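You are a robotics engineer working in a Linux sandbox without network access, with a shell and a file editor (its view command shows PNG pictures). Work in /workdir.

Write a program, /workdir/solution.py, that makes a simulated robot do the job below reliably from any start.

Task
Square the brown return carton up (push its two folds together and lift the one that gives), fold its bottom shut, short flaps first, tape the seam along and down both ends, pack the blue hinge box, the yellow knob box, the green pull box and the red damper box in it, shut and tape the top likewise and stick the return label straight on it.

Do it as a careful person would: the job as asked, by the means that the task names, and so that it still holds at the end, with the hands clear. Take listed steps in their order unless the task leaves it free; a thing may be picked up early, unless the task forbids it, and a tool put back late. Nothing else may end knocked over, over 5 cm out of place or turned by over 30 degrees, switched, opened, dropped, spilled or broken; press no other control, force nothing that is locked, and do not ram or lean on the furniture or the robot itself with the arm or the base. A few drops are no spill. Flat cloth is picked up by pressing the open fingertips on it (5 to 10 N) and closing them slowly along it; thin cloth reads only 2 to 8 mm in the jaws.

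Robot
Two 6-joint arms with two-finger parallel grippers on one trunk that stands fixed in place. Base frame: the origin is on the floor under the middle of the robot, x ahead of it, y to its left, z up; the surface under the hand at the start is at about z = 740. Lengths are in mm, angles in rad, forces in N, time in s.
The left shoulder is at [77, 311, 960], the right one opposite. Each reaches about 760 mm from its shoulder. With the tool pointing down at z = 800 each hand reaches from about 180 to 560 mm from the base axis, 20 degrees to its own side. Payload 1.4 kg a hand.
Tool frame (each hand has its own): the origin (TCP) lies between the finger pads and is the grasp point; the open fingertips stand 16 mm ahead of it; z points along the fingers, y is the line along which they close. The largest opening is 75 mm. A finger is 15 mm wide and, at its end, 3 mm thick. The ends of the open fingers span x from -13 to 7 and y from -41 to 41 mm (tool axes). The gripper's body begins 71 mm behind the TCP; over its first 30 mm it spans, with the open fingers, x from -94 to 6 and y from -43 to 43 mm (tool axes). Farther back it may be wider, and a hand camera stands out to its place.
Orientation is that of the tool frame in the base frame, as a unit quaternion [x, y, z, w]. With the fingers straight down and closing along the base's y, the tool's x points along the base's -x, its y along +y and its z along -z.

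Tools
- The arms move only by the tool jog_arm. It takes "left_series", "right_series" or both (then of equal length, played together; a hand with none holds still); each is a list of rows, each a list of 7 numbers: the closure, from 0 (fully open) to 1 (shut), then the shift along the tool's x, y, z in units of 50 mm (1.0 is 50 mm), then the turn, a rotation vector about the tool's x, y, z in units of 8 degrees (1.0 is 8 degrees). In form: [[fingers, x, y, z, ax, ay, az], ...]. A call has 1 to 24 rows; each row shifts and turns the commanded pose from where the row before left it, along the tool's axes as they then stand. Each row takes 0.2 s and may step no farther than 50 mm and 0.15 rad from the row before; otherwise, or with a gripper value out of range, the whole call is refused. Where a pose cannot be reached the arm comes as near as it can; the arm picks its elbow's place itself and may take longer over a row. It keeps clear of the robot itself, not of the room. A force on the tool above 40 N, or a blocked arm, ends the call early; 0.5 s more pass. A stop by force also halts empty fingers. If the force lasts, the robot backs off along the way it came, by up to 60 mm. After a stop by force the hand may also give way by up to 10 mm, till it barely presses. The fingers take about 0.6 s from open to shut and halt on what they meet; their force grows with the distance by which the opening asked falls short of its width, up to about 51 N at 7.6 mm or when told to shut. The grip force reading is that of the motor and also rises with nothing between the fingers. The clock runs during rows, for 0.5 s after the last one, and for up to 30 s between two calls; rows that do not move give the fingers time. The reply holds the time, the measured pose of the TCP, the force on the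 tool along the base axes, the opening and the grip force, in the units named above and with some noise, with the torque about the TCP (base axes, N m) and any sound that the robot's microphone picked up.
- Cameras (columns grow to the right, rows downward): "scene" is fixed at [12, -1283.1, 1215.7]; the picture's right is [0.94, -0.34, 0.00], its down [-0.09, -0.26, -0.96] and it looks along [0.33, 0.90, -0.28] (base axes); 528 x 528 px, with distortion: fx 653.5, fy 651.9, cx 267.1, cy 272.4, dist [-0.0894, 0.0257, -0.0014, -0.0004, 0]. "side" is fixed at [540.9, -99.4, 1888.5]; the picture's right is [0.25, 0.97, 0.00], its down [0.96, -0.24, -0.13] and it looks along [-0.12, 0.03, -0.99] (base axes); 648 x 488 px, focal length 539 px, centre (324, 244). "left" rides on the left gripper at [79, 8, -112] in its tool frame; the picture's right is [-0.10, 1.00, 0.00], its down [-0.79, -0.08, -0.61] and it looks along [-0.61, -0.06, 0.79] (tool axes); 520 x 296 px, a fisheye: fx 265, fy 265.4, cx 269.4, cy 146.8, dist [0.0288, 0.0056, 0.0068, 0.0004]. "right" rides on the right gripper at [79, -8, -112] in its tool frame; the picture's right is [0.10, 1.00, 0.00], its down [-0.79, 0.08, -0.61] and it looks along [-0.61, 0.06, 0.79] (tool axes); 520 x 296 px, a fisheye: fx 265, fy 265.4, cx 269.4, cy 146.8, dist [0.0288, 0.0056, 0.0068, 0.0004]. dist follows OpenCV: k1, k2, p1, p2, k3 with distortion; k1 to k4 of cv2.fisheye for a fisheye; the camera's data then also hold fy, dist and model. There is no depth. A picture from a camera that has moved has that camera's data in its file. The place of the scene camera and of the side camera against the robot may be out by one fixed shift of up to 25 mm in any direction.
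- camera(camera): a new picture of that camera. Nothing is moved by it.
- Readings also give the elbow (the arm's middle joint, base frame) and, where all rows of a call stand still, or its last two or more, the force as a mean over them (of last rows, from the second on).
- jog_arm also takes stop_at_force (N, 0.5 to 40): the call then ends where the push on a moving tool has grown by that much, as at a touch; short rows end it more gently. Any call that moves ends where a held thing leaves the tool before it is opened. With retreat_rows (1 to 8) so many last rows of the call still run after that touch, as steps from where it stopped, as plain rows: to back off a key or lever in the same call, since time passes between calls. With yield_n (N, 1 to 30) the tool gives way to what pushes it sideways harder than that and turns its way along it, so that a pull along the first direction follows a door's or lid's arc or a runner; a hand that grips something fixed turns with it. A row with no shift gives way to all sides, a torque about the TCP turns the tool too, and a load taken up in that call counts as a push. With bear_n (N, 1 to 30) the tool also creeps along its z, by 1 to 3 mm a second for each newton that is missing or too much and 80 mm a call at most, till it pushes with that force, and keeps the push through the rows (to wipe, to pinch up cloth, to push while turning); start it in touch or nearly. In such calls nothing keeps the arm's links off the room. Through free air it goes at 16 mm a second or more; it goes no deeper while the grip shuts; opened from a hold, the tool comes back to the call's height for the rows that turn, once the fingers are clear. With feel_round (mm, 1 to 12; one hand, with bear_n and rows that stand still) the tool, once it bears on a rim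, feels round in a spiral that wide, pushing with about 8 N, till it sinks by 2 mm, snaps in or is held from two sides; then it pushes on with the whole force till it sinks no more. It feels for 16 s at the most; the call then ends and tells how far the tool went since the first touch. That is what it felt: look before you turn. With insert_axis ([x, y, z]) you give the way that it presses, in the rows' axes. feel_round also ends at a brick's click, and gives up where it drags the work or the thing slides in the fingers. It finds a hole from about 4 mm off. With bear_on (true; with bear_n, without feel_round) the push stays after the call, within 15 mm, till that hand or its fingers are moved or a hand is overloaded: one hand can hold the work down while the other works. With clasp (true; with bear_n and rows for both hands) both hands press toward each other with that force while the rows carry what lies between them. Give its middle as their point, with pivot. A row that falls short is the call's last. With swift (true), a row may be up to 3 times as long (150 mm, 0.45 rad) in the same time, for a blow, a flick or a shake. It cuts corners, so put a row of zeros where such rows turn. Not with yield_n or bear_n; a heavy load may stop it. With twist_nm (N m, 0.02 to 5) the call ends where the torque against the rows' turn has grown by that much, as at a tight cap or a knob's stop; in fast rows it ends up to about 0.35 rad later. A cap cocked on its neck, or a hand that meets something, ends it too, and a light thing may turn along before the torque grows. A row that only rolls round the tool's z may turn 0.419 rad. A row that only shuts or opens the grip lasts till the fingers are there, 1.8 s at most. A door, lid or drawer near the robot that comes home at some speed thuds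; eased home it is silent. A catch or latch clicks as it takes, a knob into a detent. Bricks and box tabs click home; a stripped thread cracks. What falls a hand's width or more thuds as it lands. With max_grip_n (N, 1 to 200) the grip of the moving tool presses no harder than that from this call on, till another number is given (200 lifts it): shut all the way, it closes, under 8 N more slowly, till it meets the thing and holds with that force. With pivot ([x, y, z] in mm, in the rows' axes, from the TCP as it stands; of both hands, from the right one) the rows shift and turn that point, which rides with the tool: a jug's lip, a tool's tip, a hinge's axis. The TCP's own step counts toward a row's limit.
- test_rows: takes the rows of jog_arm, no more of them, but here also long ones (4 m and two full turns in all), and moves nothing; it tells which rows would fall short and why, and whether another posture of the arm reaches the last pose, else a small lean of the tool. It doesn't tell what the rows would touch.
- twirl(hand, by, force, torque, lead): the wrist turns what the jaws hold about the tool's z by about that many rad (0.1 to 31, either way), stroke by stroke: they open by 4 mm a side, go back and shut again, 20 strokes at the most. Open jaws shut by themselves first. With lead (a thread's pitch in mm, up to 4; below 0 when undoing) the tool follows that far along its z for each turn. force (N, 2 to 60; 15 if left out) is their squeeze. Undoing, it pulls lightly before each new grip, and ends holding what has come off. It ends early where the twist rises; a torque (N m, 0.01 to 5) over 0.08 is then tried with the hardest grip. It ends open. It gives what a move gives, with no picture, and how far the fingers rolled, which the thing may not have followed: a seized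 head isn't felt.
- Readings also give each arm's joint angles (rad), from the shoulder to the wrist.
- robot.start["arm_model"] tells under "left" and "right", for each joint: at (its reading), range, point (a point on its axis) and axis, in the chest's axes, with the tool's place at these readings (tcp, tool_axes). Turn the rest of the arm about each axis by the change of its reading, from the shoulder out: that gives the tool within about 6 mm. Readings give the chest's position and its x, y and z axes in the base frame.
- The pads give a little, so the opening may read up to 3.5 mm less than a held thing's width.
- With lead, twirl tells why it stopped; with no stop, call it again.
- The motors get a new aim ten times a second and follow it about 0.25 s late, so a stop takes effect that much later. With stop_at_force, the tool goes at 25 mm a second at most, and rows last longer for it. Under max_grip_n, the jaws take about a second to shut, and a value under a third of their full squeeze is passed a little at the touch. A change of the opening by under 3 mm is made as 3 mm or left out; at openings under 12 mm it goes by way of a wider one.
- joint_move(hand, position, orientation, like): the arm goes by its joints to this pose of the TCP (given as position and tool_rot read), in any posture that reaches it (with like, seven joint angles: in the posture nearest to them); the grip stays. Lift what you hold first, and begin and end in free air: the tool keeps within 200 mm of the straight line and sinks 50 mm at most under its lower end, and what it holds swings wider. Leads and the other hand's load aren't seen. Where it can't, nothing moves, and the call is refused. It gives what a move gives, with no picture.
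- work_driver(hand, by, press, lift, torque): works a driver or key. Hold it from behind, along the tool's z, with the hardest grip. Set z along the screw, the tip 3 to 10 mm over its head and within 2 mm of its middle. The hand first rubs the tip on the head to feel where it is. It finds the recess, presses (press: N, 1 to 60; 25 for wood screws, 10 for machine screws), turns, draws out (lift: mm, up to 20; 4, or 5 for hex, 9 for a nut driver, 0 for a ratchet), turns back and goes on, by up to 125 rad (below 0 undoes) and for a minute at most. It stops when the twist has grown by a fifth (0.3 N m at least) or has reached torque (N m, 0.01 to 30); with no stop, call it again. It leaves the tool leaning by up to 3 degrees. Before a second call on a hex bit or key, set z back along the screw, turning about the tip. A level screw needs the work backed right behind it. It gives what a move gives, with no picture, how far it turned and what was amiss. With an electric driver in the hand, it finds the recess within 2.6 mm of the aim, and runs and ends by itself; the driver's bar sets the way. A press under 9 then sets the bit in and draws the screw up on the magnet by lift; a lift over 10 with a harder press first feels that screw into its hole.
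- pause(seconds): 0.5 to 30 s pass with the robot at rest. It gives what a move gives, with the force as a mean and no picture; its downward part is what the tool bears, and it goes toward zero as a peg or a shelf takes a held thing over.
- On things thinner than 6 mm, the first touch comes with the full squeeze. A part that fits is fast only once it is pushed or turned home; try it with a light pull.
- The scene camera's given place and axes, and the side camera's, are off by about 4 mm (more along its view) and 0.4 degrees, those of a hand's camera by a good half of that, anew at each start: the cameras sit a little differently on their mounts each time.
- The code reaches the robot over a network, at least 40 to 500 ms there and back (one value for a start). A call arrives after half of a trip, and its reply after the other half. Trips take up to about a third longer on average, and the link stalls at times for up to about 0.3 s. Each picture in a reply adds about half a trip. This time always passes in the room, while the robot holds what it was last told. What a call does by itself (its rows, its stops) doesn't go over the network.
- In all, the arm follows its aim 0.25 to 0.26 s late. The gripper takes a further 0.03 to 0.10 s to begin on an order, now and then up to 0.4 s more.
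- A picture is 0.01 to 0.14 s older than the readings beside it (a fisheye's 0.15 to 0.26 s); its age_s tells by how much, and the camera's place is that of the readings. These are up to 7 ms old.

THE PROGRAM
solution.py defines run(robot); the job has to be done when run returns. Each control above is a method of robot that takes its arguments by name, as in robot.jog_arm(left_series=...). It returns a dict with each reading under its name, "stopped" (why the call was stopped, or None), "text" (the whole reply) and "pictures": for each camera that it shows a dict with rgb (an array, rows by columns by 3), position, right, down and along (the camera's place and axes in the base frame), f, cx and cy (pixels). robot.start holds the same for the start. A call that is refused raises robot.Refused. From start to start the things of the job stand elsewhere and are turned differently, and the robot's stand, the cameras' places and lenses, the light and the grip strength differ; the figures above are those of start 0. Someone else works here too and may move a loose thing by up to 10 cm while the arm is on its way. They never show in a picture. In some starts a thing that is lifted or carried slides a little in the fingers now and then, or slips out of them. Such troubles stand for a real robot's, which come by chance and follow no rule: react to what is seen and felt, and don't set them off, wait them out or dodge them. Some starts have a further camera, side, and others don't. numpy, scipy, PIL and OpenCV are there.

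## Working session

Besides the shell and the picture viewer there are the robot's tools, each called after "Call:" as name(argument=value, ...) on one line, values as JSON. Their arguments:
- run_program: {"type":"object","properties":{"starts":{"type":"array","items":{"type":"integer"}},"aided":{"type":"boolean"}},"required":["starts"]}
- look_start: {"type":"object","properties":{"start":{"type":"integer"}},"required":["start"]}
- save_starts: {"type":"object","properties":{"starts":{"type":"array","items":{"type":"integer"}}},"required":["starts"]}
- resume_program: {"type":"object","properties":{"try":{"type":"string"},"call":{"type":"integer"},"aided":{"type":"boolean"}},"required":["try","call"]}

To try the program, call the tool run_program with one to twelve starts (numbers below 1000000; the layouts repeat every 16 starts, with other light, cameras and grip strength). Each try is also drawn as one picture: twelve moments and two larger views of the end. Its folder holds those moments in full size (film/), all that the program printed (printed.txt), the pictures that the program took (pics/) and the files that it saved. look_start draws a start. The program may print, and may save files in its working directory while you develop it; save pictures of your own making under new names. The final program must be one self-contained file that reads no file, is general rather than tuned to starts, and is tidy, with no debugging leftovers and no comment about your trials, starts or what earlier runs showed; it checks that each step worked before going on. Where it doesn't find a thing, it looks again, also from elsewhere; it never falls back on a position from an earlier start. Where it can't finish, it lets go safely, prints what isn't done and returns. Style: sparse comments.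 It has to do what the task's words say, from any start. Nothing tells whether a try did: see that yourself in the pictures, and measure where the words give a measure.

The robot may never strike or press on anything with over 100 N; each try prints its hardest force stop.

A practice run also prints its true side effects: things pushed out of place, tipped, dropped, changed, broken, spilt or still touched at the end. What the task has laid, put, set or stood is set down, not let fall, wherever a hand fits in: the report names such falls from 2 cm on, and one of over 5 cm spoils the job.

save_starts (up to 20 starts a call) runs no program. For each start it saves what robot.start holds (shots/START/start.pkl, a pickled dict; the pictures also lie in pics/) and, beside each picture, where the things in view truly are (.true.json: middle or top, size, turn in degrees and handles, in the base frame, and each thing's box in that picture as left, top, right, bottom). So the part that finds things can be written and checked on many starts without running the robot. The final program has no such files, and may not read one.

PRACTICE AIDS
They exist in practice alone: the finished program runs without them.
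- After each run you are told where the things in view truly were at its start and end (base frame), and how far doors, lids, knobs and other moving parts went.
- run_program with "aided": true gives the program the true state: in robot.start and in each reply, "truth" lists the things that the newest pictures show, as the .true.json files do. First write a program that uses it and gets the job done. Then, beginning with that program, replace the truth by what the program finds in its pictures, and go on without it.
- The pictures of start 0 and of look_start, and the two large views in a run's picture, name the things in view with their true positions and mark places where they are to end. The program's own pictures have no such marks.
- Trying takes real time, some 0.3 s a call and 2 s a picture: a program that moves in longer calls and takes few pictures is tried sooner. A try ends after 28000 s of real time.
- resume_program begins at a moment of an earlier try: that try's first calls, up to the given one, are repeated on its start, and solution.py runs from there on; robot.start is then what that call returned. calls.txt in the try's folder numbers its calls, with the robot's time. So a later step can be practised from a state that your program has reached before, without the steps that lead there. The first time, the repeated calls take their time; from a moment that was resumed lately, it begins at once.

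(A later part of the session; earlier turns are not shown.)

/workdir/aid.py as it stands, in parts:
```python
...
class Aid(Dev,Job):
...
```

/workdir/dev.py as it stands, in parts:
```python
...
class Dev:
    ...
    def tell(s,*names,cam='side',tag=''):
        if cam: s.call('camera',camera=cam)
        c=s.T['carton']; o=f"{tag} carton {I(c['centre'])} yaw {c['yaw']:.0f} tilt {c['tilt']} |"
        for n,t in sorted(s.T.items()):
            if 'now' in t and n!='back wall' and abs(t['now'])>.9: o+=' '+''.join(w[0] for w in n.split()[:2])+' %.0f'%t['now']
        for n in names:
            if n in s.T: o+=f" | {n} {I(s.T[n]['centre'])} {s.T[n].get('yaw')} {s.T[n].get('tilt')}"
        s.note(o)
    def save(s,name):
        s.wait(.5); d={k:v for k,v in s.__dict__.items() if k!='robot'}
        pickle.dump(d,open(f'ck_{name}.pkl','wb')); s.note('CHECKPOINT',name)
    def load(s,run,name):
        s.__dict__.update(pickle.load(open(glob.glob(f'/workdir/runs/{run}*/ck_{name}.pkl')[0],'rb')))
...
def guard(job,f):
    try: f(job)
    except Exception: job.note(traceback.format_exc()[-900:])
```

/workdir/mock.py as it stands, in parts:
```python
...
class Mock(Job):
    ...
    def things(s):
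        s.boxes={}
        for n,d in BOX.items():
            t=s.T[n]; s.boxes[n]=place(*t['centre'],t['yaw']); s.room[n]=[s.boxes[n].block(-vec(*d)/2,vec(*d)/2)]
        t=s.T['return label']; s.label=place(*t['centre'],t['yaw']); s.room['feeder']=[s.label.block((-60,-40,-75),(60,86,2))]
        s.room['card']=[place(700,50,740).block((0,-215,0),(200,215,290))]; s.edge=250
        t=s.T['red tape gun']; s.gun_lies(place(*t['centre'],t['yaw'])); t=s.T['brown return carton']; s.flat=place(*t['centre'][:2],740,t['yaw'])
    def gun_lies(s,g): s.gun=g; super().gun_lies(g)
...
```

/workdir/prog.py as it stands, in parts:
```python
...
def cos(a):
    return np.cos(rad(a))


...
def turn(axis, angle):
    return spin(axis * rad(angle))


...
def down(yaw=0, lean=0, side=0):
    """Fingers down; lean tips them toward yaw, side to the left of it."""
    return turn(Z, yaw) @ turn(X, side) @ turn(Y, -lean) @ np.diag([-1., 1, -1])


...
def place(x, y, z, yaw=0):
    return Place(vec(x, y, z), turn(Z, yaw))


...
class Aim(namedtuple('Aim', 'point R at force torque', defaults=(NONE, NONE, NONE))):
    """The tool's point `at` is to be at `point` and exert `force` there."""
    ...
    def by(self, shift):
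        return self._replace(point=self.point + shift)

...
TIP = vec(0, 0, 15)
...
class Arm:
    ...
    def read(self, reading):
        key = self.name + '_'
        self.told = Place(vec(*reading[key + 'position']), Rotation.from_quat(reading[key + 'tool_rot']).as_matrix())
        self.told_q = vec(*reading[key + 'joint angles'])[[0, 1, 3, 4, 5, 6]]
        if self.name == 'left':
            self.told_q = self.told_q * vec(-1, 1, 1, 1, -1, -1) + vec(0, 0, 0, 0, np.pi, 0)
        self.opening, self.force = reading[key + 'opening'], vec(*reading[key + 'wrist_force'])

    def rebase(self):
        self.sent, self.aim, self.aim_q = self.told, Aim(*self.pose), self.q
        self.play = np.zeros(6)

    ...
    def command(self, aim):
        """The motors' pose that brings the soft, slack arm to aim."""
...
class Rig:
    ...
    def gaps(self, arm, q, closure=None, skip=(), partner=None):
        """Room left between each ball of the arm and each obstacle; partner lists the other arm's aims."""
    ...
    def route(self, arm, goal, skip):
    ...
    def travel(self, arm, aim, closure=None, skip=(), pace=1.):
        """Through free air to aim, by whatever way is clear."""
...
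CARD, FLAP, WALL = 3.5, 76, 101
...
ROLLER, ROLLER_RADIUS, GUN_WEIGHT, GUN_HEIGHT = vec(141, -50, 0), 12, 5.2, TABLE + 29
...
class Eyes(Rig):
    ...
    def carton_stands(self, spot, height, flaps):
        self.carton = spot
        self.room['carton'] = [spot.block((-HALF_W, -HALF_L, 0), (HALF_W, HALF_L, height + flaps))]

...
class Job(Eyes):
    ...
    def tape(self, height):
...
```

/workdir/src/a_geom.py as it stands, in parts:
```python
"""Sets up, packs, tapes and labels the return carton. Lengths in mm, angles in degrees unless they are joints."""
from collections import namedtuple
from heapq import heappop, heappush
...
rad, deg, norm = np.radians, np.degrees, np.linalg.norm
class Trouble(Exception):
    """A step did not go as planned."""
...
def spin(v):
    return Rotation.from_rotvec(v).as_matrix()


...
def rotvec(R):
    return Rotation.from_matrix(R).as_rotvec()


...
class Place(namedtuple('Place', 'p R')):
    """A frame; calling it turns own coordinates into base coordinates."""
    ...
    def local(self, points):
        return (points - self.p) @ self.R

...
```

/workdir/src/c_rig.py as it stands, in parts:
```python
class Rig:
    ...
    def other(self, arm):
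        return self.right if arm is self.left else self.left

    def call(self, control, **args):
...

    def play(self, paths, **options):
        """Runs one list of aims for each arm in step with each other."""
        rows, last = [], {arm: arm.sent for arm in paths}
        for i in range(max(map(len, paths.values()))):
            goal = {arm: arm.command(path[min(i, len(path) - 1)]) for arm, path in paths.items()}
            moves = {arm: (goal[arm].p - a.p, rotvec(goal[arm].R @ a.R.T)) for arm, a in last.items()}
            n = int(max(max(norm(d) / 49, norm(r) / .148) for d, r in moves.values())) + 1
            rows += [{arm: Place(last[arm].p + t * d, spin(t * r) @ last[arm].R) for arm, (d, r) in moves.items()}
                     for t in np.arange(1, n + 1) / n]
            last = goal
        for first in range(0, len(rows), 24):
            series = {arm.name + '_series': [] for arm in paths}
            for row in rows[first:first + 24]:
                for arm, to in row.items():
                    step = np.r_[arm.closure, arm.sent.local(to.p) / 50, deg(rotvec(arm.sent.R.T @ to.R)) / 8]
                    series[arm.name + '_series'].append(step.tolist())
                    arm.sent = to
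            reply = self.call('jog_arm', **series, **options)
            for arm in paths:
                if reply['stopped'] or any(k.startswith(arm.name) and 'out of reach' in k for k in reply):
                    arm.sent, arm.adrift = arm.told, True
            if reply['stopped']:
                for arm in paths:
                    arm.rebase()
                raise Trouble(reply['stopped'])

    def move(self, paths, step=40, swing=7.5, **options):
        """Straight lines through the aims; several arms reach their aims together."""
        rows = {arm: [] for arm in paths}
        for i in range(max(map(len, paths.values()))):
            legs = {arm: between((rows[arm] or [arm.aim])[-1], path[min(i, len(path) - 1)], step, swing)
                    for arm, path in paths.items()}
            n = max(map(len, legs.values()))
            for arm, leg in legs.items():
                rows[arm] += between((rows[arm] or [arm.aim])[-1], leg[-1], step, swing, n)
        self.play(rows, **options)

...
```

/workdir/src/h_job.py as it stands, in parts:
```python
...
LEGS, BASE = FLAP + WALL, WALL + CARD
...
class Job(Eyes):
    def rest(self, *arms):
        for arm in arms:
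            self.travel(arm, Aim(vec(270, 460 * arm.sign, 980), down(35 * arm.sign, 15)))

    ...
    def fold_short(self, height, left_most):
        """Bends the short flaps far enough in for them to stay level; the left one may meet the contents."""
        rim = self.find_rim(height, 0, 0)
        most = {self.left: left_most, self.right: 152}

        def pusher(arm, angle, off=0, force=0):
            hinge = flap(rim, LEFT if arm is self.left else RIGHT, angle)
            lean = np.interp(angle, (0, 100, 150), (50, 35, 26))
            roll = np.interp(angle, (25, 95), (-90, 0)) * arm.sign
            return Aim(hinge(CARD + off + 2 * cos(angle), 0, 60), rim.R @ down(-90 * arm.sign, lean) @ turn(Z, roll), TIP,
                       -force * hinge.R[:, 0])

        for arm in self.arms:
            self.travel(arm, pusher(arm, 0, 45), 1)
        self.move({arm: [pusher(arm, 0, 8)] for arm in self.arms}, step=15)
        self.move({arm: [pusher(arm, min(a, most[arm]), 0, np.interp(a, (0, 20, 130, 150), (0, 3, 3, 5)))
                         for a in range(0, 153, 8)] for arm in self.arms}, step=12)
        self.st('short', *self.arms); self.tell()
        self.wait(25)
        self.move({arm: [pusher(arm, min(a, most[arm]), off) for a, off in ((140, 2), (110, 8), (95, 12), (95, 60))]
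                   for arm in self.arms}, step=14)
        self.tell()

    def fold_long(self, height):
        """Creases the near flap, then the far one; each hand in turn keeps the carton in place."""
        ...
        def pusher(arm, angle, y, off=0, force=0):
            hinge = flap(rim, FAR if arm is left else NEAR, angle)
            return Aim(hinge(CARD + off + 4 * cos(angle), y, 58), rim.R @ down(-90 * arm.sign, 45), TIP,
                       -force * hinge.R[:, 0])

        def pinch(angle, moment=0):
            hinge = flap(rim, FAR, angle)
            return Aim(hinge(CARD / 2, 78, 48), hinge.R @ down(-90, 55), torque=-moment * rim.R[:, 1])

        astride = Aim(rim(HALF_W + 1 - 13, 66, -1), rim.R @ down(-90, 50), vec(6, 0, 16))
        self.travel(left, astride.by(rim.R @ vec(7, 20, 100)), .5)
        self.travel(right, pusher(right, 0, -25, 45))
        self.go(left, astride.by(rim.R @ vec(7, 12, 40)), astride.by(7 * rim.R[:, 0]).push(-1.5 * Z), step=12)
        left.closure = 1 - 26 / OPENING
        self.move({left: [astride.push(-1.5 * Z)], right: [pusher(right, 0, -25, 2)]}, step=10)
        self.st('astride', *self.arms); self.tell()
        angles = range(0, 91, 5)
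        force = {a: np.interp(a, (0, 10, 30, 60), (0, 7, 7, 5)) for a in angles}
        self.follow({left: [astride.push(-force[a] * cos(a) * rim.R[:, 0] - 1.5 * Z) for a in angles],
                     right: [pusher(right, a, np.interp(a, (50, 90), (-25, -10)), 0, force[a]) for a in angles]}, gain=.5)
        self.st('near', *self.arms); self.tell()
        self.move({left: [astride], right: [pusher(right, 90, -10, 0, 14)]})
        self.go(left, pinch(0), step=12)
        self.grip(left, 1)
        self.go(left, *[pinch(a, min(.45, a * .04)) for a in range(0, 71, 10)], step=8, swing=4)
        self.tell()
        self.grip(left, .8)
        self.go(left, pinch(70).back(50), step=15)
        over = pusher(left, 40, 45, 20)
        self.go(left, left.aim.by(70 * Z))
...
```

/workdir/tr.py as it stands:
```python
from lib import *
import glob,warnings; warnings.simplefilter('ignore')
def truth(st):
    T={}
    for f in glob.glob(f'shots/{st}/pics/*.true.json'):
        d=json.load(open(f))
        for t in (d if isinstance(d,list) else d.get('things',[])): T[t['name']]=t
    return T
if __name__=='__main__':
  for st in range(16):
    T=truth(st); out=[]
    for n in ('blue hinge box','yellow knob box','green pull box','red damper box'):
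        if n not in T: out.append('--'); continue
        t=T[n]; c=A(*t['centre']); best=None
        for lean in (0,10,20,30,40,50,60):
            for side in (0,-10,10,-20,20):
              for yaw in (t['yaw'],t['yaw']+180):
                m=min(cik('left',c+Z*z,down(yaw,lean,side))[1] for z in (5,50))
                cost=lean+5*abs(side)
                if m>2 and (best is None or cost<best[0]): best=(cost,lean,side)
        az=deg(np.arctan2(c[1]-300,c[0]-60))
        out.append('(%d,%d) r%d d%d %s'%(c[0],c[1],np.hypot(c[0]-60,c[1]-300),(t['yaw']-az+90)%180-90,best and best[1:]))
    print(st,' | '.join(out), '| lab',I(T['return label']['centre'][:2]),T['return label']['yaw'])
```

```bash
cd /workdir; cat src/i_tape.py dev.py aid.py mock.py solution.py
```

```text
    # the tape gun

    def take_gun(self, grip):
        right = self.right
        aim = grip.on(self.find_gun())
        self.travel(right, aim.by(80 * Z), .2)
        self.go(right, aim, step=15)
        self.settle(right)
        self.grip(right, 1)
        self.st('gun', right)
        right.hold(*grip.load)
        del self.room['gun']
        self.go(right, aim.by(90 * Z), step=12)

    def lay_gun(self, grip, gun):
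        right = self.right
        aim = grip.on(gun)
        self.travel(right, aim.by(70 * Z), pace=.7)
        self.go(right, aim.by(12 * Z), step=20)
        self.go(right, aim.by(-2 * Z), step=4)
        right.hold()
        self.go(right, aim)
        self.grip(right, .2)
        self.go(right, aim.by(80 * Z), step=25)
        self.gun_lies(gun)

    def gun_room(self, gun, keep=()):
        """How freely the gun would lie there."""
        balls = gun(GUN_BALLS[:, :3])
        blocks = [b for name, blocks in self.room.items() if name not in ('gun', 'table', 'robot') for b in blocks]
        return min(min((distance(balls, b) - GUN_BALLS[:, 3]).min() for b in [*blocks, *keep]),
                   self.inside_table(balls[3:]).min() - 25, self.inside_table(balls).min() + 20)

    def park_gun(self):
        """Lays the gun down turned, clear of the work, so that it can be taken with the camera toward its nose."""
        right = self.right
        self.gun_home = self.find_gun()
        self.carry_grip = grip = choose([GunGrip(-66, lean, False) for lean in (10, 20, 30)], lambda g: self.ease(
            right, [g.on(self.gun_home).by(z * Z) for z in (0, 90)], .2, ['gun'], tips=False), 12, -10, 'to take the gun')
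        keep = [TAPE_SPOT.block((-105, -135, 0), (135, 260, 200))]

        def rate(gun):
            room = self.gun_room(gun, keep)
            aims = [g.on(gun).by(z * Z) for g in (grip, TAPING) for z in (0, 90)]
            return room - 100 if room < 0 else min(room, self.ease(right, aims, .2, ['gun', 'table']))

        spots = sorted(product(range(200, 700, 20), range(-640, -200, 20), range(-140, -10, 10)),
                       key=lambda s: norm(vec(*s) - (330, -400, -80)))
        self.gun_park = choose((place(x, y, GUN_HEIGHT, yaw) for x, y, yaw in spots), rate, 18, 2, 'to lay the gun aside')
        self.note('park', self.gun_park.p, self.gun_park.yaw)
        self.take_gun(grip)
        self.lay_gun(grip, self.gun_park)

    def tape(self, height):
        left, right = self.arms
        self.take_gun(TAPING)
        self.travel(right, TAPING.rolling(Place(self.carton(0, 0, height), self.carton.R), -230, 40, 70), pace=.7)
        rim = self.find_rim(height, 90, 50)

        def flatten(z, force=0):
            return Aim(rim(0, 10, z), rim.R @ down(-90, 45), vec(4, 0, 16), -force * Z)

        self.travel(left, flatten(80), .25)
        self.go(left, flatten(40), flatten(25, 8), step=8)
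        left.closure = .5
        self.go(left, flatten(CARD, 14), flatten(CARD, 18), step=6)
        self.st('flat', left)
        rim = self.find_rim(height, 90, 90)
        top, end = Place(rim(0, 0, CARD), rim.R), HALF_L + ROLLER_RADIUS

        def roll(*rows):
            self.follow({right: [TAPING.rolling(top, *row) for row in ramp(*rows, step=(9, 7, 3, 30, 2.5))]}, free=True)
            self.note('roller', I(top.local(right.pose(TAPING.roller))), rows[-1], right.pull)

        start = TAPING.rolling(top, -end - 25, -58, 80)
        self.travel(right, start, pace=.7)
        roll((-end - 25, -58, 80, -90, 0), (-end - 20, -58, 80, -90, 0), (-end - 3, -58, 80, -90, 0), (-end, -58, 80, -90, 6))
        roll((-end, -58, 80, -90, 6), (-end, -12, 80, -90, 6))
        roll((-end, -12, 80, -90, 6), (-end, -4, 80, -90, 1), (-end + 3, 9, 80, -45, 1))
        roll((-end + 3, 9, 80, -45, 1), (-HALF_L + 4, 12, 78, 0, 3), (-HALF_L + 6, 12, 78, 0, 12))
        roll((-HALF_L + 6, 12, 78, 0, 12), (-75, 12, 70, 0, 12))
        self.tell('red tape gun'); self.save('leg1')
        self.top = top
        self.tape2()

    def tape2(self):
        left, right = self.arms
        top, end = self.top, HALF_L + ROLLER_RADIUS

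        def roll(*rows):
            self.follow({right: [TAPING.rolling(top, *row) for row in ramp(*rows, step=(9, 7, 3, 30, 2.5))]}, free=True)
            self.note('roller', I(top.local(right.pose(TAPING.roller))), rows[-1], right.pull)

        self.go(left, left.aim.push(NONE), left.aim.push(NONE).by(top.R @ vec(0, 60, 40)))
        ahead = [TAPING.rolling(top, *row) for row in ((100, 12, 28), (end, 0, 22), (end, -58, 22), (end, -62, 48))]
        self.travel(left, Aim(vec(330, 560, 1150), down(35, 50)), 1)
        roll((-75, 12, 70, 0, 12), (20, 12, 55, 0, 11), (100, 12, 28, 0, 10))
        self.tell('red tape gun'); self.call('camera', camera='scene')
        holds = [Aim(top(x, y, 0), down(yaw, lean, side), vec(3, 0, 16)) for x, y, yaw, lean, side in product(
            (0, 25), (0, -20, -40), (-10, -40), (45, 55), (0, -20, 20))]
        hold = choose(holds, lambda a: self.ease(left, [a, a.by(30 * Z)], 1, ['carton'], ahead), 30, -10, 'to hold the carton')
        self.note('hold', top.local(hold.point), self.ease(left, [hold], 1, ['carton'], ahead))
        self.travel(left, hold.by(35 * Z))
        self.go(left, hold.by(3 * Z), step=12)
        self.follow({left: [hold.push(-force * Z) for force in (3, 8, 13, 18, 20)]}, free=True)
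        self.st('hold', left); self.tell('red tape gun'); self.call('camera', camera='scene')
        roll((100, 12, 28, 0, 10), (HALF_L - 6, 12, 25, 0, 9), (HALF_L - 2, 12, 24, 0, 1.5), (end - 3, 9, 23, 45, 1))
        roll((end - 3, 9, 23, 45, 1), (end, -5, 22, 90, 1.5), (end, -8, 22, 90, 6.5))
        roll((end, -8, 22, 90, 6.5), (end, -58, 22, 90, 6.5))
        self.tell('red tape gun'); self.call('camera', camera='scene')
        roll((end, -58, 22, 90, 6.5), (end, -62, 40, 90, 6.5), (end + 2, -62, 50, 90, 5))
        roll((end + 2, -62, 50, 90, 5), (end + 4, -62, 50, 90, 0), (end + 30, -62, 50, 90, 0))
        self.tell('red tape gun')
        self.go(left, hold, hold.by(35 * Z))
        self.travel(left, Aim(vec(330, 560, 1150), down(35, 50)))
        self.call('camera', camera='scene')
        self.lay_gun(TAPING, self.gun_park)


"""Development harness: logging, checkpoints, truth."""
import sys,pickle,os,glob,time,traceback
sys.path.insert(0,'/workdir')
import prog
from prog import *
np.set_printoptions(precision=1,suppress=True,linewidth=200)
I=lambda v: np.round(v).astype(int)
CAL={12:[-1.1,.14,.6,.95,-1.82,.4, .1,-.1,1.1,1.2,1.3,-4.8]}
STD=[h+'_'+k for h in ('left','right') for k in ('position','tool_rot','wrist_force','torque','opening','gripper_force','joint angles','elbow')]+['stopped','clock','chest position','chest axes','text','pictures','truth','sound']
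class Dev:
    n=0; off=NONE; quiet=False; clock=0; keep=True
    def say(s,*a):
        with open('log.txt','a') as f: print(*a,file=f)
    def note(s,*a): s.say(f'[{s.n} {s.clock:.0f}s]',*a)
    def call(s,control,**args):
        r=super().call(control,**args); s.n+=1; s.clock=r.get('clock',s.clock); s.take(r)
        if control=='camera' and s.keep:
            c=dict(r['pictures'][args['camera']]); c.update(cam=args['camera'],n=s.n,truth=r.get('truth'))
            pickle.dump(c,open(f'shot_{s.n:04d}_{c["cam"]}.pkl','wb'))
        extra=[f'{k[:24]}: {str(v)[:110]}' for k,v in r.items() if k not in STD and not any(w in k for w in ('allow a turn','taken','mean force','stops so far','stopped in')) and control!='camera']
        if extra or r.get('stopped'): s.note(r.get('stopped') or '',*extra)
        return r
    def take(s,r):
        if not hasattr(s,'T'): s.T={}
        for t in r.get('truth') or []:
            t=dict(t)
            for k in ('centre','top','pivot','handles'):
                if k in t: t[k]=np.array(t[k])-s.off
            s.T[t['name'].replace('brown return ','').replace('carton ','')]=t
    def st(s,tag,*arms):
        for a in arms: s.note(tag,a.name[0],I(a.pose(a.aim.at)),'miss',I(s.miss(a)),I(deg(rotvec(a.aim.R@a.pose.R.T))),'F',I(a.force),'o',round(a.opening))
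    def tell(s,*names,cam='side',tag=''):
        if cam: s.call('camera',camera=cam)
        c=s.T['carton']; o=f"{tag} carton {I(c['centre'])} yaw {c['yaw']:.0f} tilt {c['tilt']} |"
        for n,t in sorted(s.T.items()):
            if 'now' in t and n!='back wall' and abs(t['now'])>.9: o+=' '+''.join(w[0] for w in n.split()[:2])+' %.0f'%t['now']
        for n in names:
            if n in s.T: o+=f" | {n} {I(s.T[n]['centre'])} {s.T[n].get('yaw')} {s.T[n].get('tilt')}"
        s.note(o)
    def save(s,name):
        s.wait(.5); d={k:v for k,v in s.__dict__.items() if k!='robot'}
        pickle.dump(d,open(f'ck_{name}.pkl','wb')); s.note('CHECKPOINT',name)
    def load(s,run,name):
        s.__dict__.update(pickle.load(open(glob.glob(f'/workdir/runs/{run}*/ck_{name}.pkl')[0],'rb')))
    def known(s,start=12):
        for a,o in zip(s.arms,rad(CAL[start]).reshape(2,6)): a.offset=o; a.rebase()
        s.off=vec(11,0,0); s.take(s.robot.start)
def guard(job,f):
    try: f(job)
    except Exception: job.note(traceback.format_exc()[-900:])
from dev import *
BOX={'blue hinge box':(100,55,38),'yellow knob box':(75,50,38),'green pull box':(125,40,30),'red damper box':(70,45,28)}
class Aid(Dev,Job):
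    def things(s):
        s.tell(); s.call('camera',camera='scene')
        for n,d in BOX.items():
            t=s.T[n]; s.room[n]=[place(*t['centre'],t['yaw']).block(-vec(*d)/2,vec(*d)/2)]
        t=s.T['return label']; s.room['feeder']=[place(*t['centre'],t['yaw']).block((-60,-57,-75),(60,86,2))]
        s.room['card']=[place(770,50,740).block((0,-215,0),(200,215,290))]; s.edge=295
        s.find_gun()
    def find_gun(s):
        s.tell(); t=s.T['red tape gun']; g=place(*t['centre'],t['yaw'])
        s.room['gun']=[g.block((-153,-29,-29),(-33,-5,20)),g.block((-40,-46,-29),(70,63,29)),g.block((70,-62,-29),(153,0,29))]; return g
    def inside_table(s,P): return np.minimum(P[...,0]-s.edge,P[...,1]+600)
    def find_flat(s):
        s.tell(); t=s.T['carton']; c=place(*t['centre'][:2],740,t['yaw']); s.room['carton']=[c.block((-112,-128,0),(262,128,12))]; return c
    def body(s):
        s.tell(); s.call('camera',camera='scene'); return (s.T['carton']['centre']+s.T['back wall']['centre'])/2,wrap(s.T['carton']['yaw']+90,180)
    def find_lying(s,length):
        m,yaw=s.body(); c=place(*m[:2],740,yaw); c=Place(c(-(76-(length-101))/2,0,0),c.R); s.carton_lies(c,length); return c
    def find_rim(s,height,short,long):
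        m,yaw=s.body(); s.carton_stands(place(*m[:2],740,yaw),height,76*cos(min(short,long))+4); return place(*m[:2],740+height,yaw)
"""Kinematic stand-in: runs the job on believed places, reports reach and collision trouble."""
from dev import *
import tr,inspect
BOX={'blue hinge box':(100,55,38),'yellow knob box':(75,50,38),'green pull box':(125,40,30),'red damper box':(70,45,28)}
class Fake:
    class Refused(Exception): pass
    def __init__(s,st): s.start=pickle.load(open(f'/workdir/shots/{st}/start.pkl','rb'))
class Mock(Job):
    t=0; verbose=1
    def __init__(s,st):
        super().__init__(Fake(st)); s.T=tr.truth(st); s.bad=[]
    def note(s,*a):
        if s.verbose>1: print('  ',*a)
    def st(s,*a,**k): pass
    tell=save=st
    def call(s,c,**a): s.t+=a.get('seconds',.3); return {}
    def play(s,paths,**o):
        n=max(map(len,paths.values())); s.t+=.2*n+.8*(n//24+1); worst={}
        for i in range(n):
            for arm,p in paths.items():
                a=arm.aim=p[min(i,len(p)-1)]; arm.aim_q=q=arm.joints(a); arm.told_q=q-arm.error(q); arm.told=Place(*arm.chain(arm.told_q)[:2]); arm.sent=arm.told
            for arm in paths:
                q=arm.aim_q; names=[k for k,b in s.room.items() for _ in b]+['shoulder','other']; g=s.gaps(arm,q); g[list(FINGER_ENDS)]+=8
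                if len(arm.balls): g[-len(arm.balls):,names.index('table')]+=40
                vals={'reach':(arm.leeway(q)-1,I(deg(q)))}
                for k in set(names)-{'carton'}: c=g[:,[n_==k for n_ in names]]; vals[k]=(c.min()-(4 if k=='robot' else 0),c.min(1).argmin())
                for k,v in vals.items():
                    if v[0]<worst.get((arm.name,k),(0,))[0]: worst[arm.name,k]=v
        if worst:
            fr=[f for f in inspect.stack() if f.function not in ('play','move','go','follow','grip','settle','roll','press','travel')][0]
            m=f'{fr.function}:{fr.lineno} '+' '.join(f'{a[0]}/{k} {v[0]:.0f} {v[1]}' for (a,k),v in worst.items())
            if m not in s.bad[-3:]: s.bad.append(m); s.verbose and print(m)
    def things(s):
        s.boxes={}
        for n,d in BOX.items():
            t=s.T[n]; s.boxes[n]=place(*t['centre'],t['yaw']); s.room[n]=[s.boxes[n].block(-vec(*d)/2,vec(*d)/2)]
        t=s.T['return label']; s.label=place(*t['centre'],t['yaw']); s.room['feeder']=[s.label.block((-60,-40,-75),(60,86,2))]
        s.room['card']=[place(700,50,740).block((0,-215,0),(200,215,290))]; s.edge=250
        t=s.T['red tape gun']; s.gun_lies(place(*t['centre'],t['yaw'])); t=s.T['brown return carton']; s.flat=place(*t['centre'][:2],740,t['yaw'])
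    def gun_lies(s,g): s.gun=g; super().gun_lies(g)
    def find_gun(s): return s.gun
    def inside_table(s,P): return np.minimum(P[...,0]-s.edge,P[...,1]+640)
    def find_flat(s): s.room['carton']=[s.flat.block((-112,-128,0),(262,128,12))]; return s.flat
    def find_lying(s,l): return s.carton
    def find_rim(s,h,short,long): s.carton_stands(s.carton,h,76*cos(min(short,long))+4); return Place(s.carton(0,0,h),s.carton.R)
import sys; sys.path.insert(0,'/workdir')
from aid import *
def main(b):
    b.load('063','parked'); L,R=b.arms
    b.stand_up(LEGS,place(412,-80,740,3)); b.tell(); b.save('stand')
    b.fold_short(LEGS,152); b.save('short')
    b.fold_long(LEGS); b.save('long')
    b.tape(LEGS); b.tell('red tape gun'); b.save('taped')
def run(robot): guard(Aid(robot),main)
```

```bash
cd /workdir; python3 - <<'E'
import re
s=open('src/h_job.py').read()
old=s[s.index("            lean = np.interp(angle, (0, 100, 150)"):s.index("        for arm in self.arms:\n            self.travel(arm, pusher(arm, 0, 45), 1)")]
new='''            lean, early = np.interp(angle, (0, 100, 150), (50, 35, 26)), np.interp(angle, (25, 95), (1, 0))
            R = rim.R @ turn(Y, -30 * early) @ down(-90 * arm.sign, lean) @ turn(Z, -90 * early * arm.sign)
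            return Aim(hinge(CARD + off + 2 * cos(angle), 0, 60), R, TIP, -force * hinge.R[:, 0])

'''
s=s.replace(old,new)
open('src/h_job.py','w').write(s)
E
python3 mk.py; cat > t.py <<'E'
from mock import *
b=Mock(12); b.things(); b.room.pop('green pull box',None)
b.gun_lies(place(385,-392,GUN_HEIGHT,-80)); b.gun_park=b.gun
b.carton_stands(place(413,-80,740,3),LEGS,76)
b.rest(*b.arms)
b.fold_short(LEGS,152); print('short',b.t)
b.fold_long(LEGS); print('long',b.t)
b.tape(LEGS); print('tape',b.t)
E
time python3 t.py; cat ll; cat mk.py
```

```text
short 47.60000000000001
long 109.40000000000002
take_gun:688 r/gun -17 15
tape 258.4000000000001
#!/bin/bash
cat $(ls -d /workdir/runs/$1* | tail -1)/log.txt | sed 's/  */ /g; s/\[ /[/g'
import glob,sys
src=''.join(open(f).read() for f in sorted(glob.glob('/workdir/src/[a-y]_*.py')))
open('/workdir/prog.py','w').write(src+'\nI=lambda v: np.round(v).astype(int)\n')
real	0m1.812s
user	0m1.894s
sys	0m0.048s
```

```bash
cd /workdir; cat > solution.py <<'E'
import sys; sys.path.insert(0,'/workdir')
from aid import *
def main(b):
    b.load('065','stand'); L,R=b.arms
    b.fold_short(LEGS,152); b.save('short')
    b.fold_long(LEGS); b.save('long')
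    b.tape(LEGS); b.tell('red tape gun'); b.save('taped')
def run(robot): guard(Aid(robot),main)
E
```

```text
(no output)
```

Call:
resume_program(try="065_start12", call=56, aided=true)

```text
start 12: the program ran to its end; ended at 223 s after 46 calls; force stops 0; side effects: return carton back bottom is still touched; return carton front bottom is still touched; picture: runs/066_start12/film.png
truly, at the start (base frame, mm): brown return carton middle [430.0, 133.0, 742.0], turned -94.0 degrees; blue hinge box middle [457.0, 318.0, 759.0], turned 5.0 degrees; brown return carton inside top [386.0, 137.0, 818.0], turned -94.0 degrees; yellow knob box middle [555.0, 435.0, 759.0], turned 135.0 degrees; green pull box middle [685.0, 58.0, 755.0], turned -119.0 degrees; red damper box middle [673.0, 280.0, 754.0], turned -76.0 degrees; return label middle [547.0, -405.0, 815.0], turned -90.0 degrees; brown return carton back bottom flap middle [330.0, -9.0, 751.0], turned to 0.0 degrees (shut 90.0, open 0.0); brown return carton back wall middle [418.0, -16.0, 751.0], turned to 178.0 degrees (shut 90.0, open 0.0); brown return carton left bottom flap middle [348.0, 175.0, 748.0], turned to 0.0 degrees (shut 90.0, open 0.0); brown return carton left wall middle [433.0, 168.0, 748.0], turned to 2.0 degrees (shut 90.0, open 0.0); brown return carton front bottom flap middle [341.0, 140.0, 742.0], turned to 0.0 degrees (shut 90.0, open 0.0); brown return carton back top flap middle [507.0, -23.0, 751.0], turned to 0.0 degrees (shut 90.0, open 0.0); brown return carton left top flap middle [517.0, 162.0, 748.0], turned to 0.0 degrees (shut 90.0, open 0.0); brown return carton front top flap middle [519.0, 126.0, 742.0], turned to 0.0 degrees (shut 90.0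, open 0.0); red tape gun middle [545.0, -205.0, 769.0], turned 24.0 degrees
truly, at the end (base frame, mm): brown return carton middle [355.0, -88.0, 866.0], turned -84.0 degrees; blue hinge box middle [457.0, 318.0, 759.0], turned 5.0 degrees; brown return carton inside top [431.0, -80.0, 911.0], turned -84.0 degrees; yellow knob box middle [555.0, 435.0, 759.0], turned 135.0 degrees; green pull box middle [685.0, 58.0, 755.0], turned -119.0 degrees; red damper box middle [673.0, 280.0, 754.0], turned -76.0 degrees; return label middle [547.0, -405.0, 815.0], turned -90.0 degrees; brown return carton front bottom flap middle [393.0, -84.0, 919.0], turned to 86.4 degrees (shut 90.0, open 0.0); brown return carton left bottom flap middle [424.0, -5.0, 910.0], turned to 94.3 degrees (shut 90.0, open 0.0); brown return carton back bottom flap middle [480.0, -72.0, 944.0], turned to 44.9 degrees (shut 90.0, open 0.0); brown return carton right bottom flap middle [438.0, -152.0, 910.0], turned to 94.5 degrees (shut 90.0, open 0.0); brown return carton left wall middle [419.0, 33.0, 866.0], turned to 91.1 degrees (shut 90.0, open 0.0); brown return carton back wall middle [507.0, -69.0, 866.0], turned to 88.9 degrees (shut 90.0, open 0.0); brown return carton right wall middle [443.0, -190.0, 866.0], turned to 91.1 degrees (shut 90.0, open 0.0); brown return carton front top flap middle [356.0, -88.0, 778.0], turned to 2.6 degrees (shut 90.0, open 0.0); brown return carton left top flap middle [419.0, 33.0, 782.0], turned to -0.0 degrees (shut 90.0, open 0.0)
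truly, parts that move: brown return carton back bottom flap turns from 90 (shut) to 0 (open) degrees: 0 at the start, -9 to 69.3 on the way, 44.9 at the end; brown return carton back wall turns from 90 (shut) to 0 (open) degrees: 178 at the start, 87.4 to 178 on the way, 88.9 at the end; brown return carton left bottom flap turns from 90 (shut) to 0 (open) degrees: 0 at the start, 0 to 155.1 on the way, 94.3 at the end; brown return carton left wall turns from 90 (shut) to 0 (open) degrees: 2 at the start, 2 to 92.6 on the way, 91.1 at the end; brown return carton front bottom flap turns from 90 (shut) to 0 (open) degrees: 0 at the start, 0 to 90.4 on the way, 86.4 at the end; brown return carton back top flap turns from 90 (shut) to 0 (open) degrees: 0 at the start, 0 to 1.6 on the way, 1.5 at the end; brown return carton left top flap turns from 90 (shut) to 0 (open) degrees: 0 at the start, 0 to 0 on the way, -0 at the end; brown return carton front top flap turns from 90 (shut) to 0 (open) degrees: 0 at the start, 0 to 3.1 on the way, 2.6 at the end
```

```bash
cd /workdir; ./ll
```

```text
[57 131s] carton [336 -86 866] yaw -87 tilt 90 | bb 1 lw 91 rb 1 rw 91
[63 147s] short l [405 6 860] miss [3 -5 2] [-2 -1 0] F [1 -6 6] o 0
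[63 147s] short r [415 -166 859] miss [2 6 3] [2 0 0] F [0 3 4] o 0
[64 147s] carton [337 -82 866] yaw -87 tilt 90 | bb 1 lb 155 lw 91 rb 155 rw 91
[67 177s] carton [337 -81 866] yaw -87 tilt 90 | bb 1 lb 94 lw 90 rb 94 rw 90
[68 179s] CHECKPOINT short
[69 179s] carton [337 -81 866] yaw -87 tilt 90 | bb 1 lb 94 lw 90 rb 94 rw 90
[74 188s] astride l [475 -3 905] miss [1 -4 11] [-1 -1 0] F [2 -1 1] o 26
[74 188s] astride r [326 -57 973] miss [1 1 2] [0 0 0] F [0 0 0] o 0
[75 188s] carton [337 -81 866] yaw -87 tilt 90 | bb 1 lb 96 lw 90 rb 94 rw 90
[94 209s] near l [477 -9 921] miss [-1 2 -5] [1 0 0] F [4 1 -1] o 26
[94 209s] near r [406 -71 916] miss [-10 3 4] [1 2 0] F [-2 1 6] o 0
[95 209s] carton [357 -99 866] yaw -76 tilt 90 | bb 4 bt 2 fb 90 ft 3 lb 95 lw 87 rb 94 rw 87
[100 219s] carton [343 -90 866] yaw -85 tilt 90 | bb 69 bt 2 fb 90 ft 3 lb 95 lw 92 rb 95 rw 92
[102 223s] stopped in row 3 (left hand): the held thing left the tool; the commanded pose is now the measured one
[102 223s] Traceback (most recent call last):
 File "/workdir/dev.py", line 49, in guard
 try: f(job)
 ~^^^^^
 File "solution.py", line 6, in main
 b.fold_long(LEGS); b.save('long')
 ~~~~~~~~~~~^^^^^^
 File "/workdir/prog.py", line 665, in fold_long
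 self.go(left, pinch(70).back(50), step=15)
 ~~~~~~~^^^^^^^^^^^^^^^^^^^^^^^^^^^^^^^^^^^
 File "/workdir/prog.py", line 368, in go
 self.move({arm: aims}, **options)
 ~~~~~~~~~^^^^^^^^^^^^^^^^^^^^^^^^
 File "/workdir/prog.py", line 365, in move
 self.play(rows, **options)
 ~~~~~~~~~^^^^^^^^^^^^^^^^^
 File "/workdir/prog.py", line 354, in play
 raise Trouble(reply['stopped'])
prog.Trouble: stopped in row 3 (left hand): the held thing left the tool; the commanded pose is now the measured one
```

```bash
cd /workdir; python3 - <<'E'
s=open('src/c_rig.py').read()
old=s[s.index("    def play(self"):s.index("    def move(self")]
new='''    def play(self, paths, **options):
        """Runs one list of aims for each arm in step with each other."""
        goals = [{arm: arm.command(path[min(i, len(path) - 1)]) for arm, path in paths.items()}
                 for i in range(max(map(len, paths.values())))]
        while goals:
            series, owed = {arm.name + '_series': [] for arm in paths}, []
            while goals and len(owed) < 24:
                owed.append(goals)
                steps = {arm: np.r_[arm.sent.local(to.p) / 50, deg(rotvec(arm.sent.R.T @ to.R)) / 8]
                         for arm, to in goals[0].items()}
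                n = int(max(max(norm(step[:3]) / .98, norm(step[3:]) / 1.06) for step in steps.values())) + 1
                for arm, step in steps.items():
                    series[arm.name + '_series'].append([arm.closure, *(step / n).tolist()])
                    arm.sent = Place(arm.sent(step[:3] * 50 / n), arm.sent.R @ spin(rad(step[3:] * 8 / n)))
                goals = goals[n == 1:]
            reply = self.call('jog_arm', **series, **options)
            for arm in paths:
                if reply['stopped'] or any(k.startswith(arm.name) and 'out of reach' in k for k in reply):
                    arm.sent, arm.adrift = arm.told, True
            if reply['stopped']:
                let_go = re.search(r'row (\\d+) \\((\\w+) hand\\): the held thing left', reply['stopped'])
                if let_go and getattr(self, let_go[2]).closure < .9:
                    goals = owed[int(let_go[1]) - 1]
                    continue
                for arm in paths:
                    arm.rebase()
                raise Trouble(reply['stopped'])

'''
s=s.replace(old,new)
open('src/c_rig.py','w').write(s)
s=open('src/a_geom.py').read()
s=s.replace("from collections import namedtuple","import re\nfrom collections import namedtuple")
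open('src/a_geom.py','w').write(s)
s=open('src/h_job.py').read()
s=s.replace("pusher(right, 0, -25, 45)","pusher(right, 0, 35, 45)").replace("pusher(right, 0, -25, 2)","pusher(right, 0, 35, 2)").replace("np.interp(a, (50, 90), (-25, -10))","np.interp(a, (50, 90), (35, 20))")
s=s.replace("pusher(right, 90, -10, 0, 14)]})","pusher(right, 90, 20, 0, 3), pusher(right, 90, -10, 0, 3), pusher(right, 90, -10, 0, 14)]})")
open('src/h_job.py','w').write(s)
E
python3 mk.py; python3 t.py; grep -h "stopped" runs/0[3-6]*/log.txt | sed 's/^\[[^]]*\]//' | cut -c1-200 | sort | uniq -c | sort -rn | head -20
```

```text
short 47.60000000000001
long 109.4
take_gun:691 r/gun -17 15
tape 258.4000000000001
      1 prog.Trouble: stopped in row 3 (left hand): the held thing left the tool; the commanded pose is now the measured one
      1 177  r [ 495 -248  874] lag [0 0 0] [0 0 0] F [-1  0 -2] o 0 stopped in row 8 (right hand): the held thing left the tool; the commanded pose is now the measured one 
      1 109  r [347 -33 984] lag [0 0 0] [0 0 0] F [-2 -1  4] o 0 stopped in row 2 (left hand): the arm was blocked (hand on something outside); the commanded pose is now the measured one 
      1 109  l [497  13 990] lag [0 0 0] [0 0 0] F [0 1 2] o 0 stopped in row 2 (left hand): the arm was blocked (hand on something outside); the commanded pose is now the measured one 
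      1  stopped in row 3 (left hand): the held thing left the tool; the commanded pose is now the measured one
      1     raise Trouble(reply['stopped'])
      1     ['stops so far: 1', 'stopped in row 2 (left hand): the arm was blocked (hand on something outside); the commanded pose is now the measured one']
```

```bash
cd /workdir; cat > solution.py <<'E'
import sys; sys.path.insert(0,'/workdir')
from aid import *
def main(b):
    b.load('066','short'); L,R=b.arms
    b.fold_long(LEGS); b.save('long')
    b.tape(LEGS); b.tell('red tape gun'); b.save('taped')
def run(robot): guard(Aid(robot),main)
E
tail -3 runs/066*/calls.txt; grep -n pause runs/066*/calls.txt
```

```text
100 219.8 s camera
101 221.2 s jog_arm
102 223.0 s jog_arm
22:22 60.2 s pause
26:26 69.0 s pause
44:44 101.9 s pause
56:56 131.0 s pause
65:65 173.8 s pause
68:68 179.0 s pause
```

Call:
resume_program(try="066_start12", call=68, aided=true)

```text
start 12: the program ran to its end; ended at 254 s after 45 calls; force stops 1, the hardest at 40 N; side effects: none; picture: runs/067_start12/film.png
truly, at the start (base frame, mm): brown return carton middle [430.0, 133.0, 742.0], turned -94.0 degrees; blue hinge box middle [457.0, 318.0, 759.0], turned 5.0 degrees; brown return carton inside top [386.0, 137.0, 818.0], turned -94.0 degrees; yellow knob box middle [555.0, 435.0, 759.0], turned 135.0 degrees; green pull box middle [685.0, 58.0, 755.0], turned -119.0 degrees; red damper box middle [673.0, 280.0, 754.0], turned -76.0 degrees; return label middle [547.0, -405.0, 815.0], turned -90.0 degrees; brown return carton back bottom flap middle [330.0, -9.0, 751.0], turned to 0.0 degrees (shut 90.0, open 0.0); brown return carton back wall middle [418.0, -16.0, 751.0], turned to 178.0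 degrees (shut 90.0, open 0.0); brown return carton left bottom flap middle [348.0, 175.0, 748.0], turned to 0.0 degrees (shut 90.0, open 0.0); brown return carton left wall middle [433.0, 168.0, 748.0], turned to 2.0 degrees (shut 90.0, open 0.0); brown return carton front bottom flap middle [341.0, 140.0, 742.0], turned to 0.0 degrees (shut 90.0, open 0.0); brown return carton back top flap middle [507.0, -23.0, 751.0], turned to 0.0 degrees (shut 90.0, open 0.0); brown return carton left top flap middle [517.0, 162.0, 748.0], turned to 0.0 degrees (shut 90.0, open 0.0); brown return carton front top flap middle [519.0, 126.0, 742.0], turned to 0.0 degrees (shut 90.0, open 0.0); red tape gun middle [545.0, -205.0, 769.0], turned 24.0 degrees
truly, at the end (base frame, mm): brown return carton middle [332.0, -204.0, 866.0], turned -55.0 degrees; blue hinge box middle [457.0, 318.0, 759.0], turned 5.0 degrees; brown return carton inside top [395.0, -160.0, 911.0], turned -55.0 degrees; yellow knob box middle [555.0, 435.0, 759.0], turned 135.0 degrees; green pull box middle [685.0, 58.0, 755.0], turned -119.0 degrees; red damper box middle [673.0, 280.0, 754.0], turned -76.0 degrees; return label middle [547.0, -405.0, 815.0], turned -90.0 degrees; brown return carton right wall middle [461.0, -255.0, 866.0], turned to 87.5 degrees (shut 90.0, open 0.0); brown return carton right bottom flap middle [440.0, -223.0, 910.0], turned to 94.2 degrees (shut 90.0, open 0.0); brown return carton front bottom flap middle [332.0, -204.0, 955.0], turned to -0.5 degrees (shut 90.0, open 0.0); brown return carton back bottom flap middle [461.0, -122.0, 955.0], turned to 1.2 degrees (shut 90.0, open 0.0); red tape gun middle [390.0, -396.0, 769.0], turned -74.0 degrees; brown return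 carton right top flap middle [460.0, -255.0, 782.0], turned to 0.0 degrees (shut 90.0, open 0.0); brown return carton front top flap middle [332.0, -204.0, 778.0], turned to 0.1 degrees (shut 90.0, open 0.0); brown return carton left bottom flap middle [354.0, -103.0, 911.0], turned to 93.6 degrees (shut 90.0, open 0.0); brown return carton back wall middle [462.0, -122.0, 866.0], turned to 92.5 degrees (shut 90.0, open 0.0)
truly, parts that move: brown return carton back bottom flap turns from 90 (shut) to 0 (open) degrees: 0 at the start, 0 to 11.3 on the way, 1.2 at the end; brown return carton back wall turns from 90 (shut) to 0 (open) degrees: 178 at the start, 88.9 to 178 on the way, 92.5 at the end; brown return carton left bottom flap turns from 90 (shut) to 0 (open) degrees: 0 at the start, 0 to 155.1 on the way, 93.6 at the end; brown return carton left wall turns from 90 (shut) to 0 (open) degrees: 2 at the start, 2 to 91.1 on the way, 87.4 at the end; brown return carton front bottom flap turns from 90 (shut) to 0 (open) degrees: 0 at the start, -0.7 to 0 on the way, -0.5 at the end; brown return carton back top flap turns from 90 (shut) to 0 (open) degrees: 0 at the start, -1.8 to 0.8 on the way, -0.8 at the end; brown return carton left top flap turns from 90 (shut) to 0 (open) degrees: 0 at the start, -0.1 to 0 on the way, -0.1 at the end; brown return carton front top flap turns from 90 (shut) to 0 (open) degrees: 0 at the start, 0 to 1 on the way, 0.1 at the end
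```

```bash
cd /workdir; ./ll
```

```text
[69 179s] carton [337 -81 866] yaw -87 tilt 90 | bb 1 lb 94 lw 90 rb 94 rw 90
[74 188s] astride l [473 -2 901] miss [3 -5 15] [-2 -2 0] F [2 0 1] o 26
[74 188s] astride r [330 -115 973] miss [1 -1 2] [0 0 0] F [-3 0 -1] o 0
[75 188s] carton [302 -85 866] yaw -78 tilt 90 | bb 1 lb 94 lw 87 rb 94 rw 87
[94 209s] near l [483 -6 919] miss [-7 -2 -3] [0 2 -1] F [1 0 0] o 26
[94 209s] near r [391 -98 920] miss [6 1 1] [0 -1 0] F [-1 0 -1] o 0
[95 209s] carton [288 -97 866] yaw -73 tilt 90 | bb 1 lb 94 lw 87 rb 94 rw 87
[100 220s] carton [284 -103 866] yaw -73 tilt 90 | bb 6 bt -1 lb 94 lw 87 rb 99 rw 87
[106 232s] carton [296 -144 866] yaw -49 tilt 90 | bb 2 ft 1 lb 94 lw 87 rb 96 rw 87
[110 248s] carton [296 -145 866] yaw -49 tilt 90 | bb 1 ft 1 lb 94 lw 87 rb 96 rw 87
[111 250s] CHECKPOINT long
[112 250s] carton [296 -145 866] yaw -49 tilt 90 | bb 1 ft 1 lb 94 lw 87 rb 96 rw 87
[113 254s] stopped in row 12 (right hand): the force on the tool passed its limit at 40 N (the readings are from after the stop); the commanded pose is now the measured one
[113 254s] Traceback (most recent call last):
 File "/workdir/dev.py", line 49, in guard
 try: f(job)
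 ~^^^^^
 File "solution.py", line 6, in main
 b.tape(LEGS); b.tell('red tape gun'); b.save('taped')
 ~~~~~~^^^^^^
 File "/workdir/prog.py", line 738, in tape
 self.take_gun(TAPING)
 ~~~~~~~~~~~~~^^^^^^^^
 File "/workdir/prog.py", line 688, in take_gun
 self.travel(right, aim.by(80 * Z), .2)
 ~~~~~~~~~~~^^^^^^^^^^^^^^^^^^^^^^^^^^^
 File "/workdir/prog.py", line 462, in travel
 self.play({arm: rows[:-1] + [aim]})
 ~~~~~~~~~^^^^^^^^^^^^^^^^^^^^^^^^^^
 File "/workdir/prog.py", line 357, in play
 raise Trouble(reply['stopped'])
prog.Trouble: stopped in row 12 (right hand): the force on the tool passed its limit at 40 N (the readings are from after the stop); the commanded pose is now the measured one
```

```bash
cd /workdir; python3 - <<'E'
s=open('src/h_job.py').read()
s=s.replace("pusher(right, 0, 35, 45)","pusher(right, 0, -45, 45)").replace("pusher(right, 0, 35, 2)","pusher(right, 0, -45, 2)").replace("np.interp(a, (50, 90), (35, 20))","np.interp(a, (50, 90), (-45, -10))")
s=s.replace("pusher(right, 90, 20, 0, 3), pusher(right, 90, -10, 0, 3), pusher(right, 90, -10, 0, 14)]})","pusher(right, 90, -10, 0, 14)]})")
s=s.replace("(95, 12), (95, 60))]\n                   for arm in self.arms}, step=14)","(95, 12), (95, 50))]\n                   for arm in self.arms}, step=14)\n        self.move({arm: [arm.aim.by(50 * arm.sign * rim.R[:, 1] + 55 * Z)] for arm in self.arms})")
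open('src/h_job.py','w').write(s)
s=open('mock.py').read()
s=s.replace("    def things(s):","""    def route(s,arm,goal,skip):
        names=[k for k,b in s.room.items() if k not in skip for _ in b]+['shoulder','other']
        g=s.gaps(arm,np.array([arm.q,goal]),skip=skip)
        for e in (0,1):
            for j,k in enumerate(names):
                if g[e,:,j].min()<2:
                    fr=[f for f in inspect.stack() if f.function not in ('route','travel')][0]
                    m=f'{fr.function}:{fr.lineno} travel {arm.name} {("starts","ends")[e]} in {k} {g[e,:,j].min():.0f} ball {g[e,:,j].argmin()}'; s.bad.append(m); s.verbose and print(m)
        return super().route(arm,goal,skip)
    def things(s):""")
open('mock.py','w').write(s)
E
python3 mk.py; python3 t.py
```

```text
short 48.60000000000001
long 110.20000000000002
take_gun:692 r/gun -17 15
tape 259.2000000000001
```

```bash
cd /workdir; cat > solution.py <<'E'
import sys; sys.path.insert(0,'/workdir')
from aid import *
def main(b):
    b.load('066','short'); L,R=b.arms
    b.move({arm: [arm.aim.by(50 * arm.sign * Y + 45 * Z)] for arm in b.arms})
    b.fold_long(LEGS); b.save('long')
    b.tape(LEGS); b.tell('red tape gun'); b.save('taped')
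def run(robot): guard(Aid(robot),main)
E
```

```text
(no output)
```

Call:
resume_program(try="066_start12", call=68, aided=true)

```text
start 12: the program ran to its end; ended at 416 s after 172 calls; force stops 0; side effects: none; picture: runs/068_start12/film.png
truly, at the start (base frame, mm): brown return carton middle [430.0, 133.0, 742.0], turned -94.0 degrees; blue hinge box middle [457.0, 318.0, 759.0], turned 5.0 degrees; brown return carton inside top [386.0, 137.0, 818.0], turned -94.0 degrees; yellow knob box middle [555.0, 435.0, 759.0], turned 135.0 degrees; green pull box middle [685.0, 58.0, 755.0], turned -119.0 degrees; red damper box middle [673.0, 280.0, 754.0], turned -76.0 degrees; return label middle [547.0, -405.0, 815.0], turned -90.0 degrees; brown return carton back bottom flap middle [330.0, -9.0, 751.0], turned to 0.0 degrees (shut 90.0, open 0.0); brown return carton back wall middle [418.0, -16.0, 751.0], turned to 178.0 degrees (shut 90.0, open 0.0); brown return carton left bottom flap middle [348.0, 175.0, 748.0], turned to 0.0 degrees (shut 90.0, open 0.0); brown return carton left wall middle [433.0, 168.0, 748.0], turned to 2.0 degrees (shut 90.0, open 0.0); brown return carton front bottom flap middle [341.0, 140.0, 742.0], turned to 0.0 degrees (shut 90.0, open 0.0); brown return carton back top flap middle [507.0, -23.0, 751.0], turned to 0.0 degrees (shut 90.0, open 0.0); brown return carton left top flap middle [517.0, 162.0, 748.0], turned to 0.0 degrees (shut 90.0, open 0.0); brown return carton front top flap middle [519.0, 126.0, 742.0], turned to 0.0 degrees (shut 90.0, open 0.0); red tape gun middle [545.0, -205.0, 769.0], turned 24.0 degrees
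truly, at the end (base frame, mm): brown return carton middle [351.0, -121.0, 866.0], turned -88.0 degrees; blue hinge box middle [457.0, 318.0, 759.0], turned 5.0 degrees; brown return carton inside top [428.0, -118.0, 911.0], turned -88.0 degrees; yellow knob box middle [555.0, 435.0, 759.0], turned 135.0 degrees; green pull box middle [685.0, 58.0, 755.0], turned -119.0 degrees; red damper box middle [673.0, 280.0, 754.0], turned -76.0 degrees; return label middle [547.0, -405.0, 815.0], turned -90.0 degrees; red tape gun middle [386.0, -402.0, 769.0], turned -77.0 degrees; brown return carton right wall middle [432.0, -227.0, 866.0], turned to 91.9 degrees (shut 90.0, open 0.0); brown return carton right top flap middle [432.0, -227.0, 782.0], turned to 0.0 degrees (shut 90.0, open 0.0); brown return carton right bottom flap middle [429.0, -189.0, 910.0], turned to 94.3 degrees (shut 90.0, open 0.0); label feeder middle [573.0, -404.0, 777.0], turned -90.0 degrees; brown return carton front bottom flap middle [389.0, -119.0, 917.0], turned to 90.4 degrees (shut 90.0, open 0.0); brown return carton front top flap middle [352.0, -121.0, 778.0], turned to 0.9 degrees (shut 90.0, open 0.0); brown return carton back bottom flap middle [466.0, -111.0, 917.0], turned to 90.3 degrees (shut 90.0, open 0.0); brown return carton back wall middle [504.0, -109.0, 866.0], turned to 88.1 degrees (shut 90.0, open 0.0)
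truly, parts that move: brown return carton back bottom flap turns from 90 (shut) to 0 (open) degrees: 0 at the start, 0 to 90.5 on the way, 90.3 at the end; brown return carton back wall turns from 90 (shut) to 0 (open) degrees: 178 at the start, 87.6 to 178 on the way, 88.1 at the end; brown return carton left bottom flap turns from 90 (shut) to 0 (open) degrees: 0 at the start, 0 to 95.8 on the way, 94.1 at the end; brown return carton left wall turns from 90 (shut) to 0 (open) degrees: 2 at the start, 2 to 92.4 on the way, 91.9 at the end; brown return carton front bottom flap turns from 90 (shut) to 0 (open) degrees: 0 at the start, 0 to 90.5 on the way, 90.4 at the end; brown return carton back top flap turns from 90 (shut) to 0 (open) degrees: 0 at the start, -0.1 to 2 on the way, 1.4 at the end; brown return carton left top flap turns from 90 (shut) to 0 (open) degrees: 0 at the start, 0 to 0 on the way, -0 at the end; brown return carton front top flap turns from 90 (shut) to 0 (open) degrees: 0 at the start, 0 to 6.8 on the way, 0.9 at the end
```

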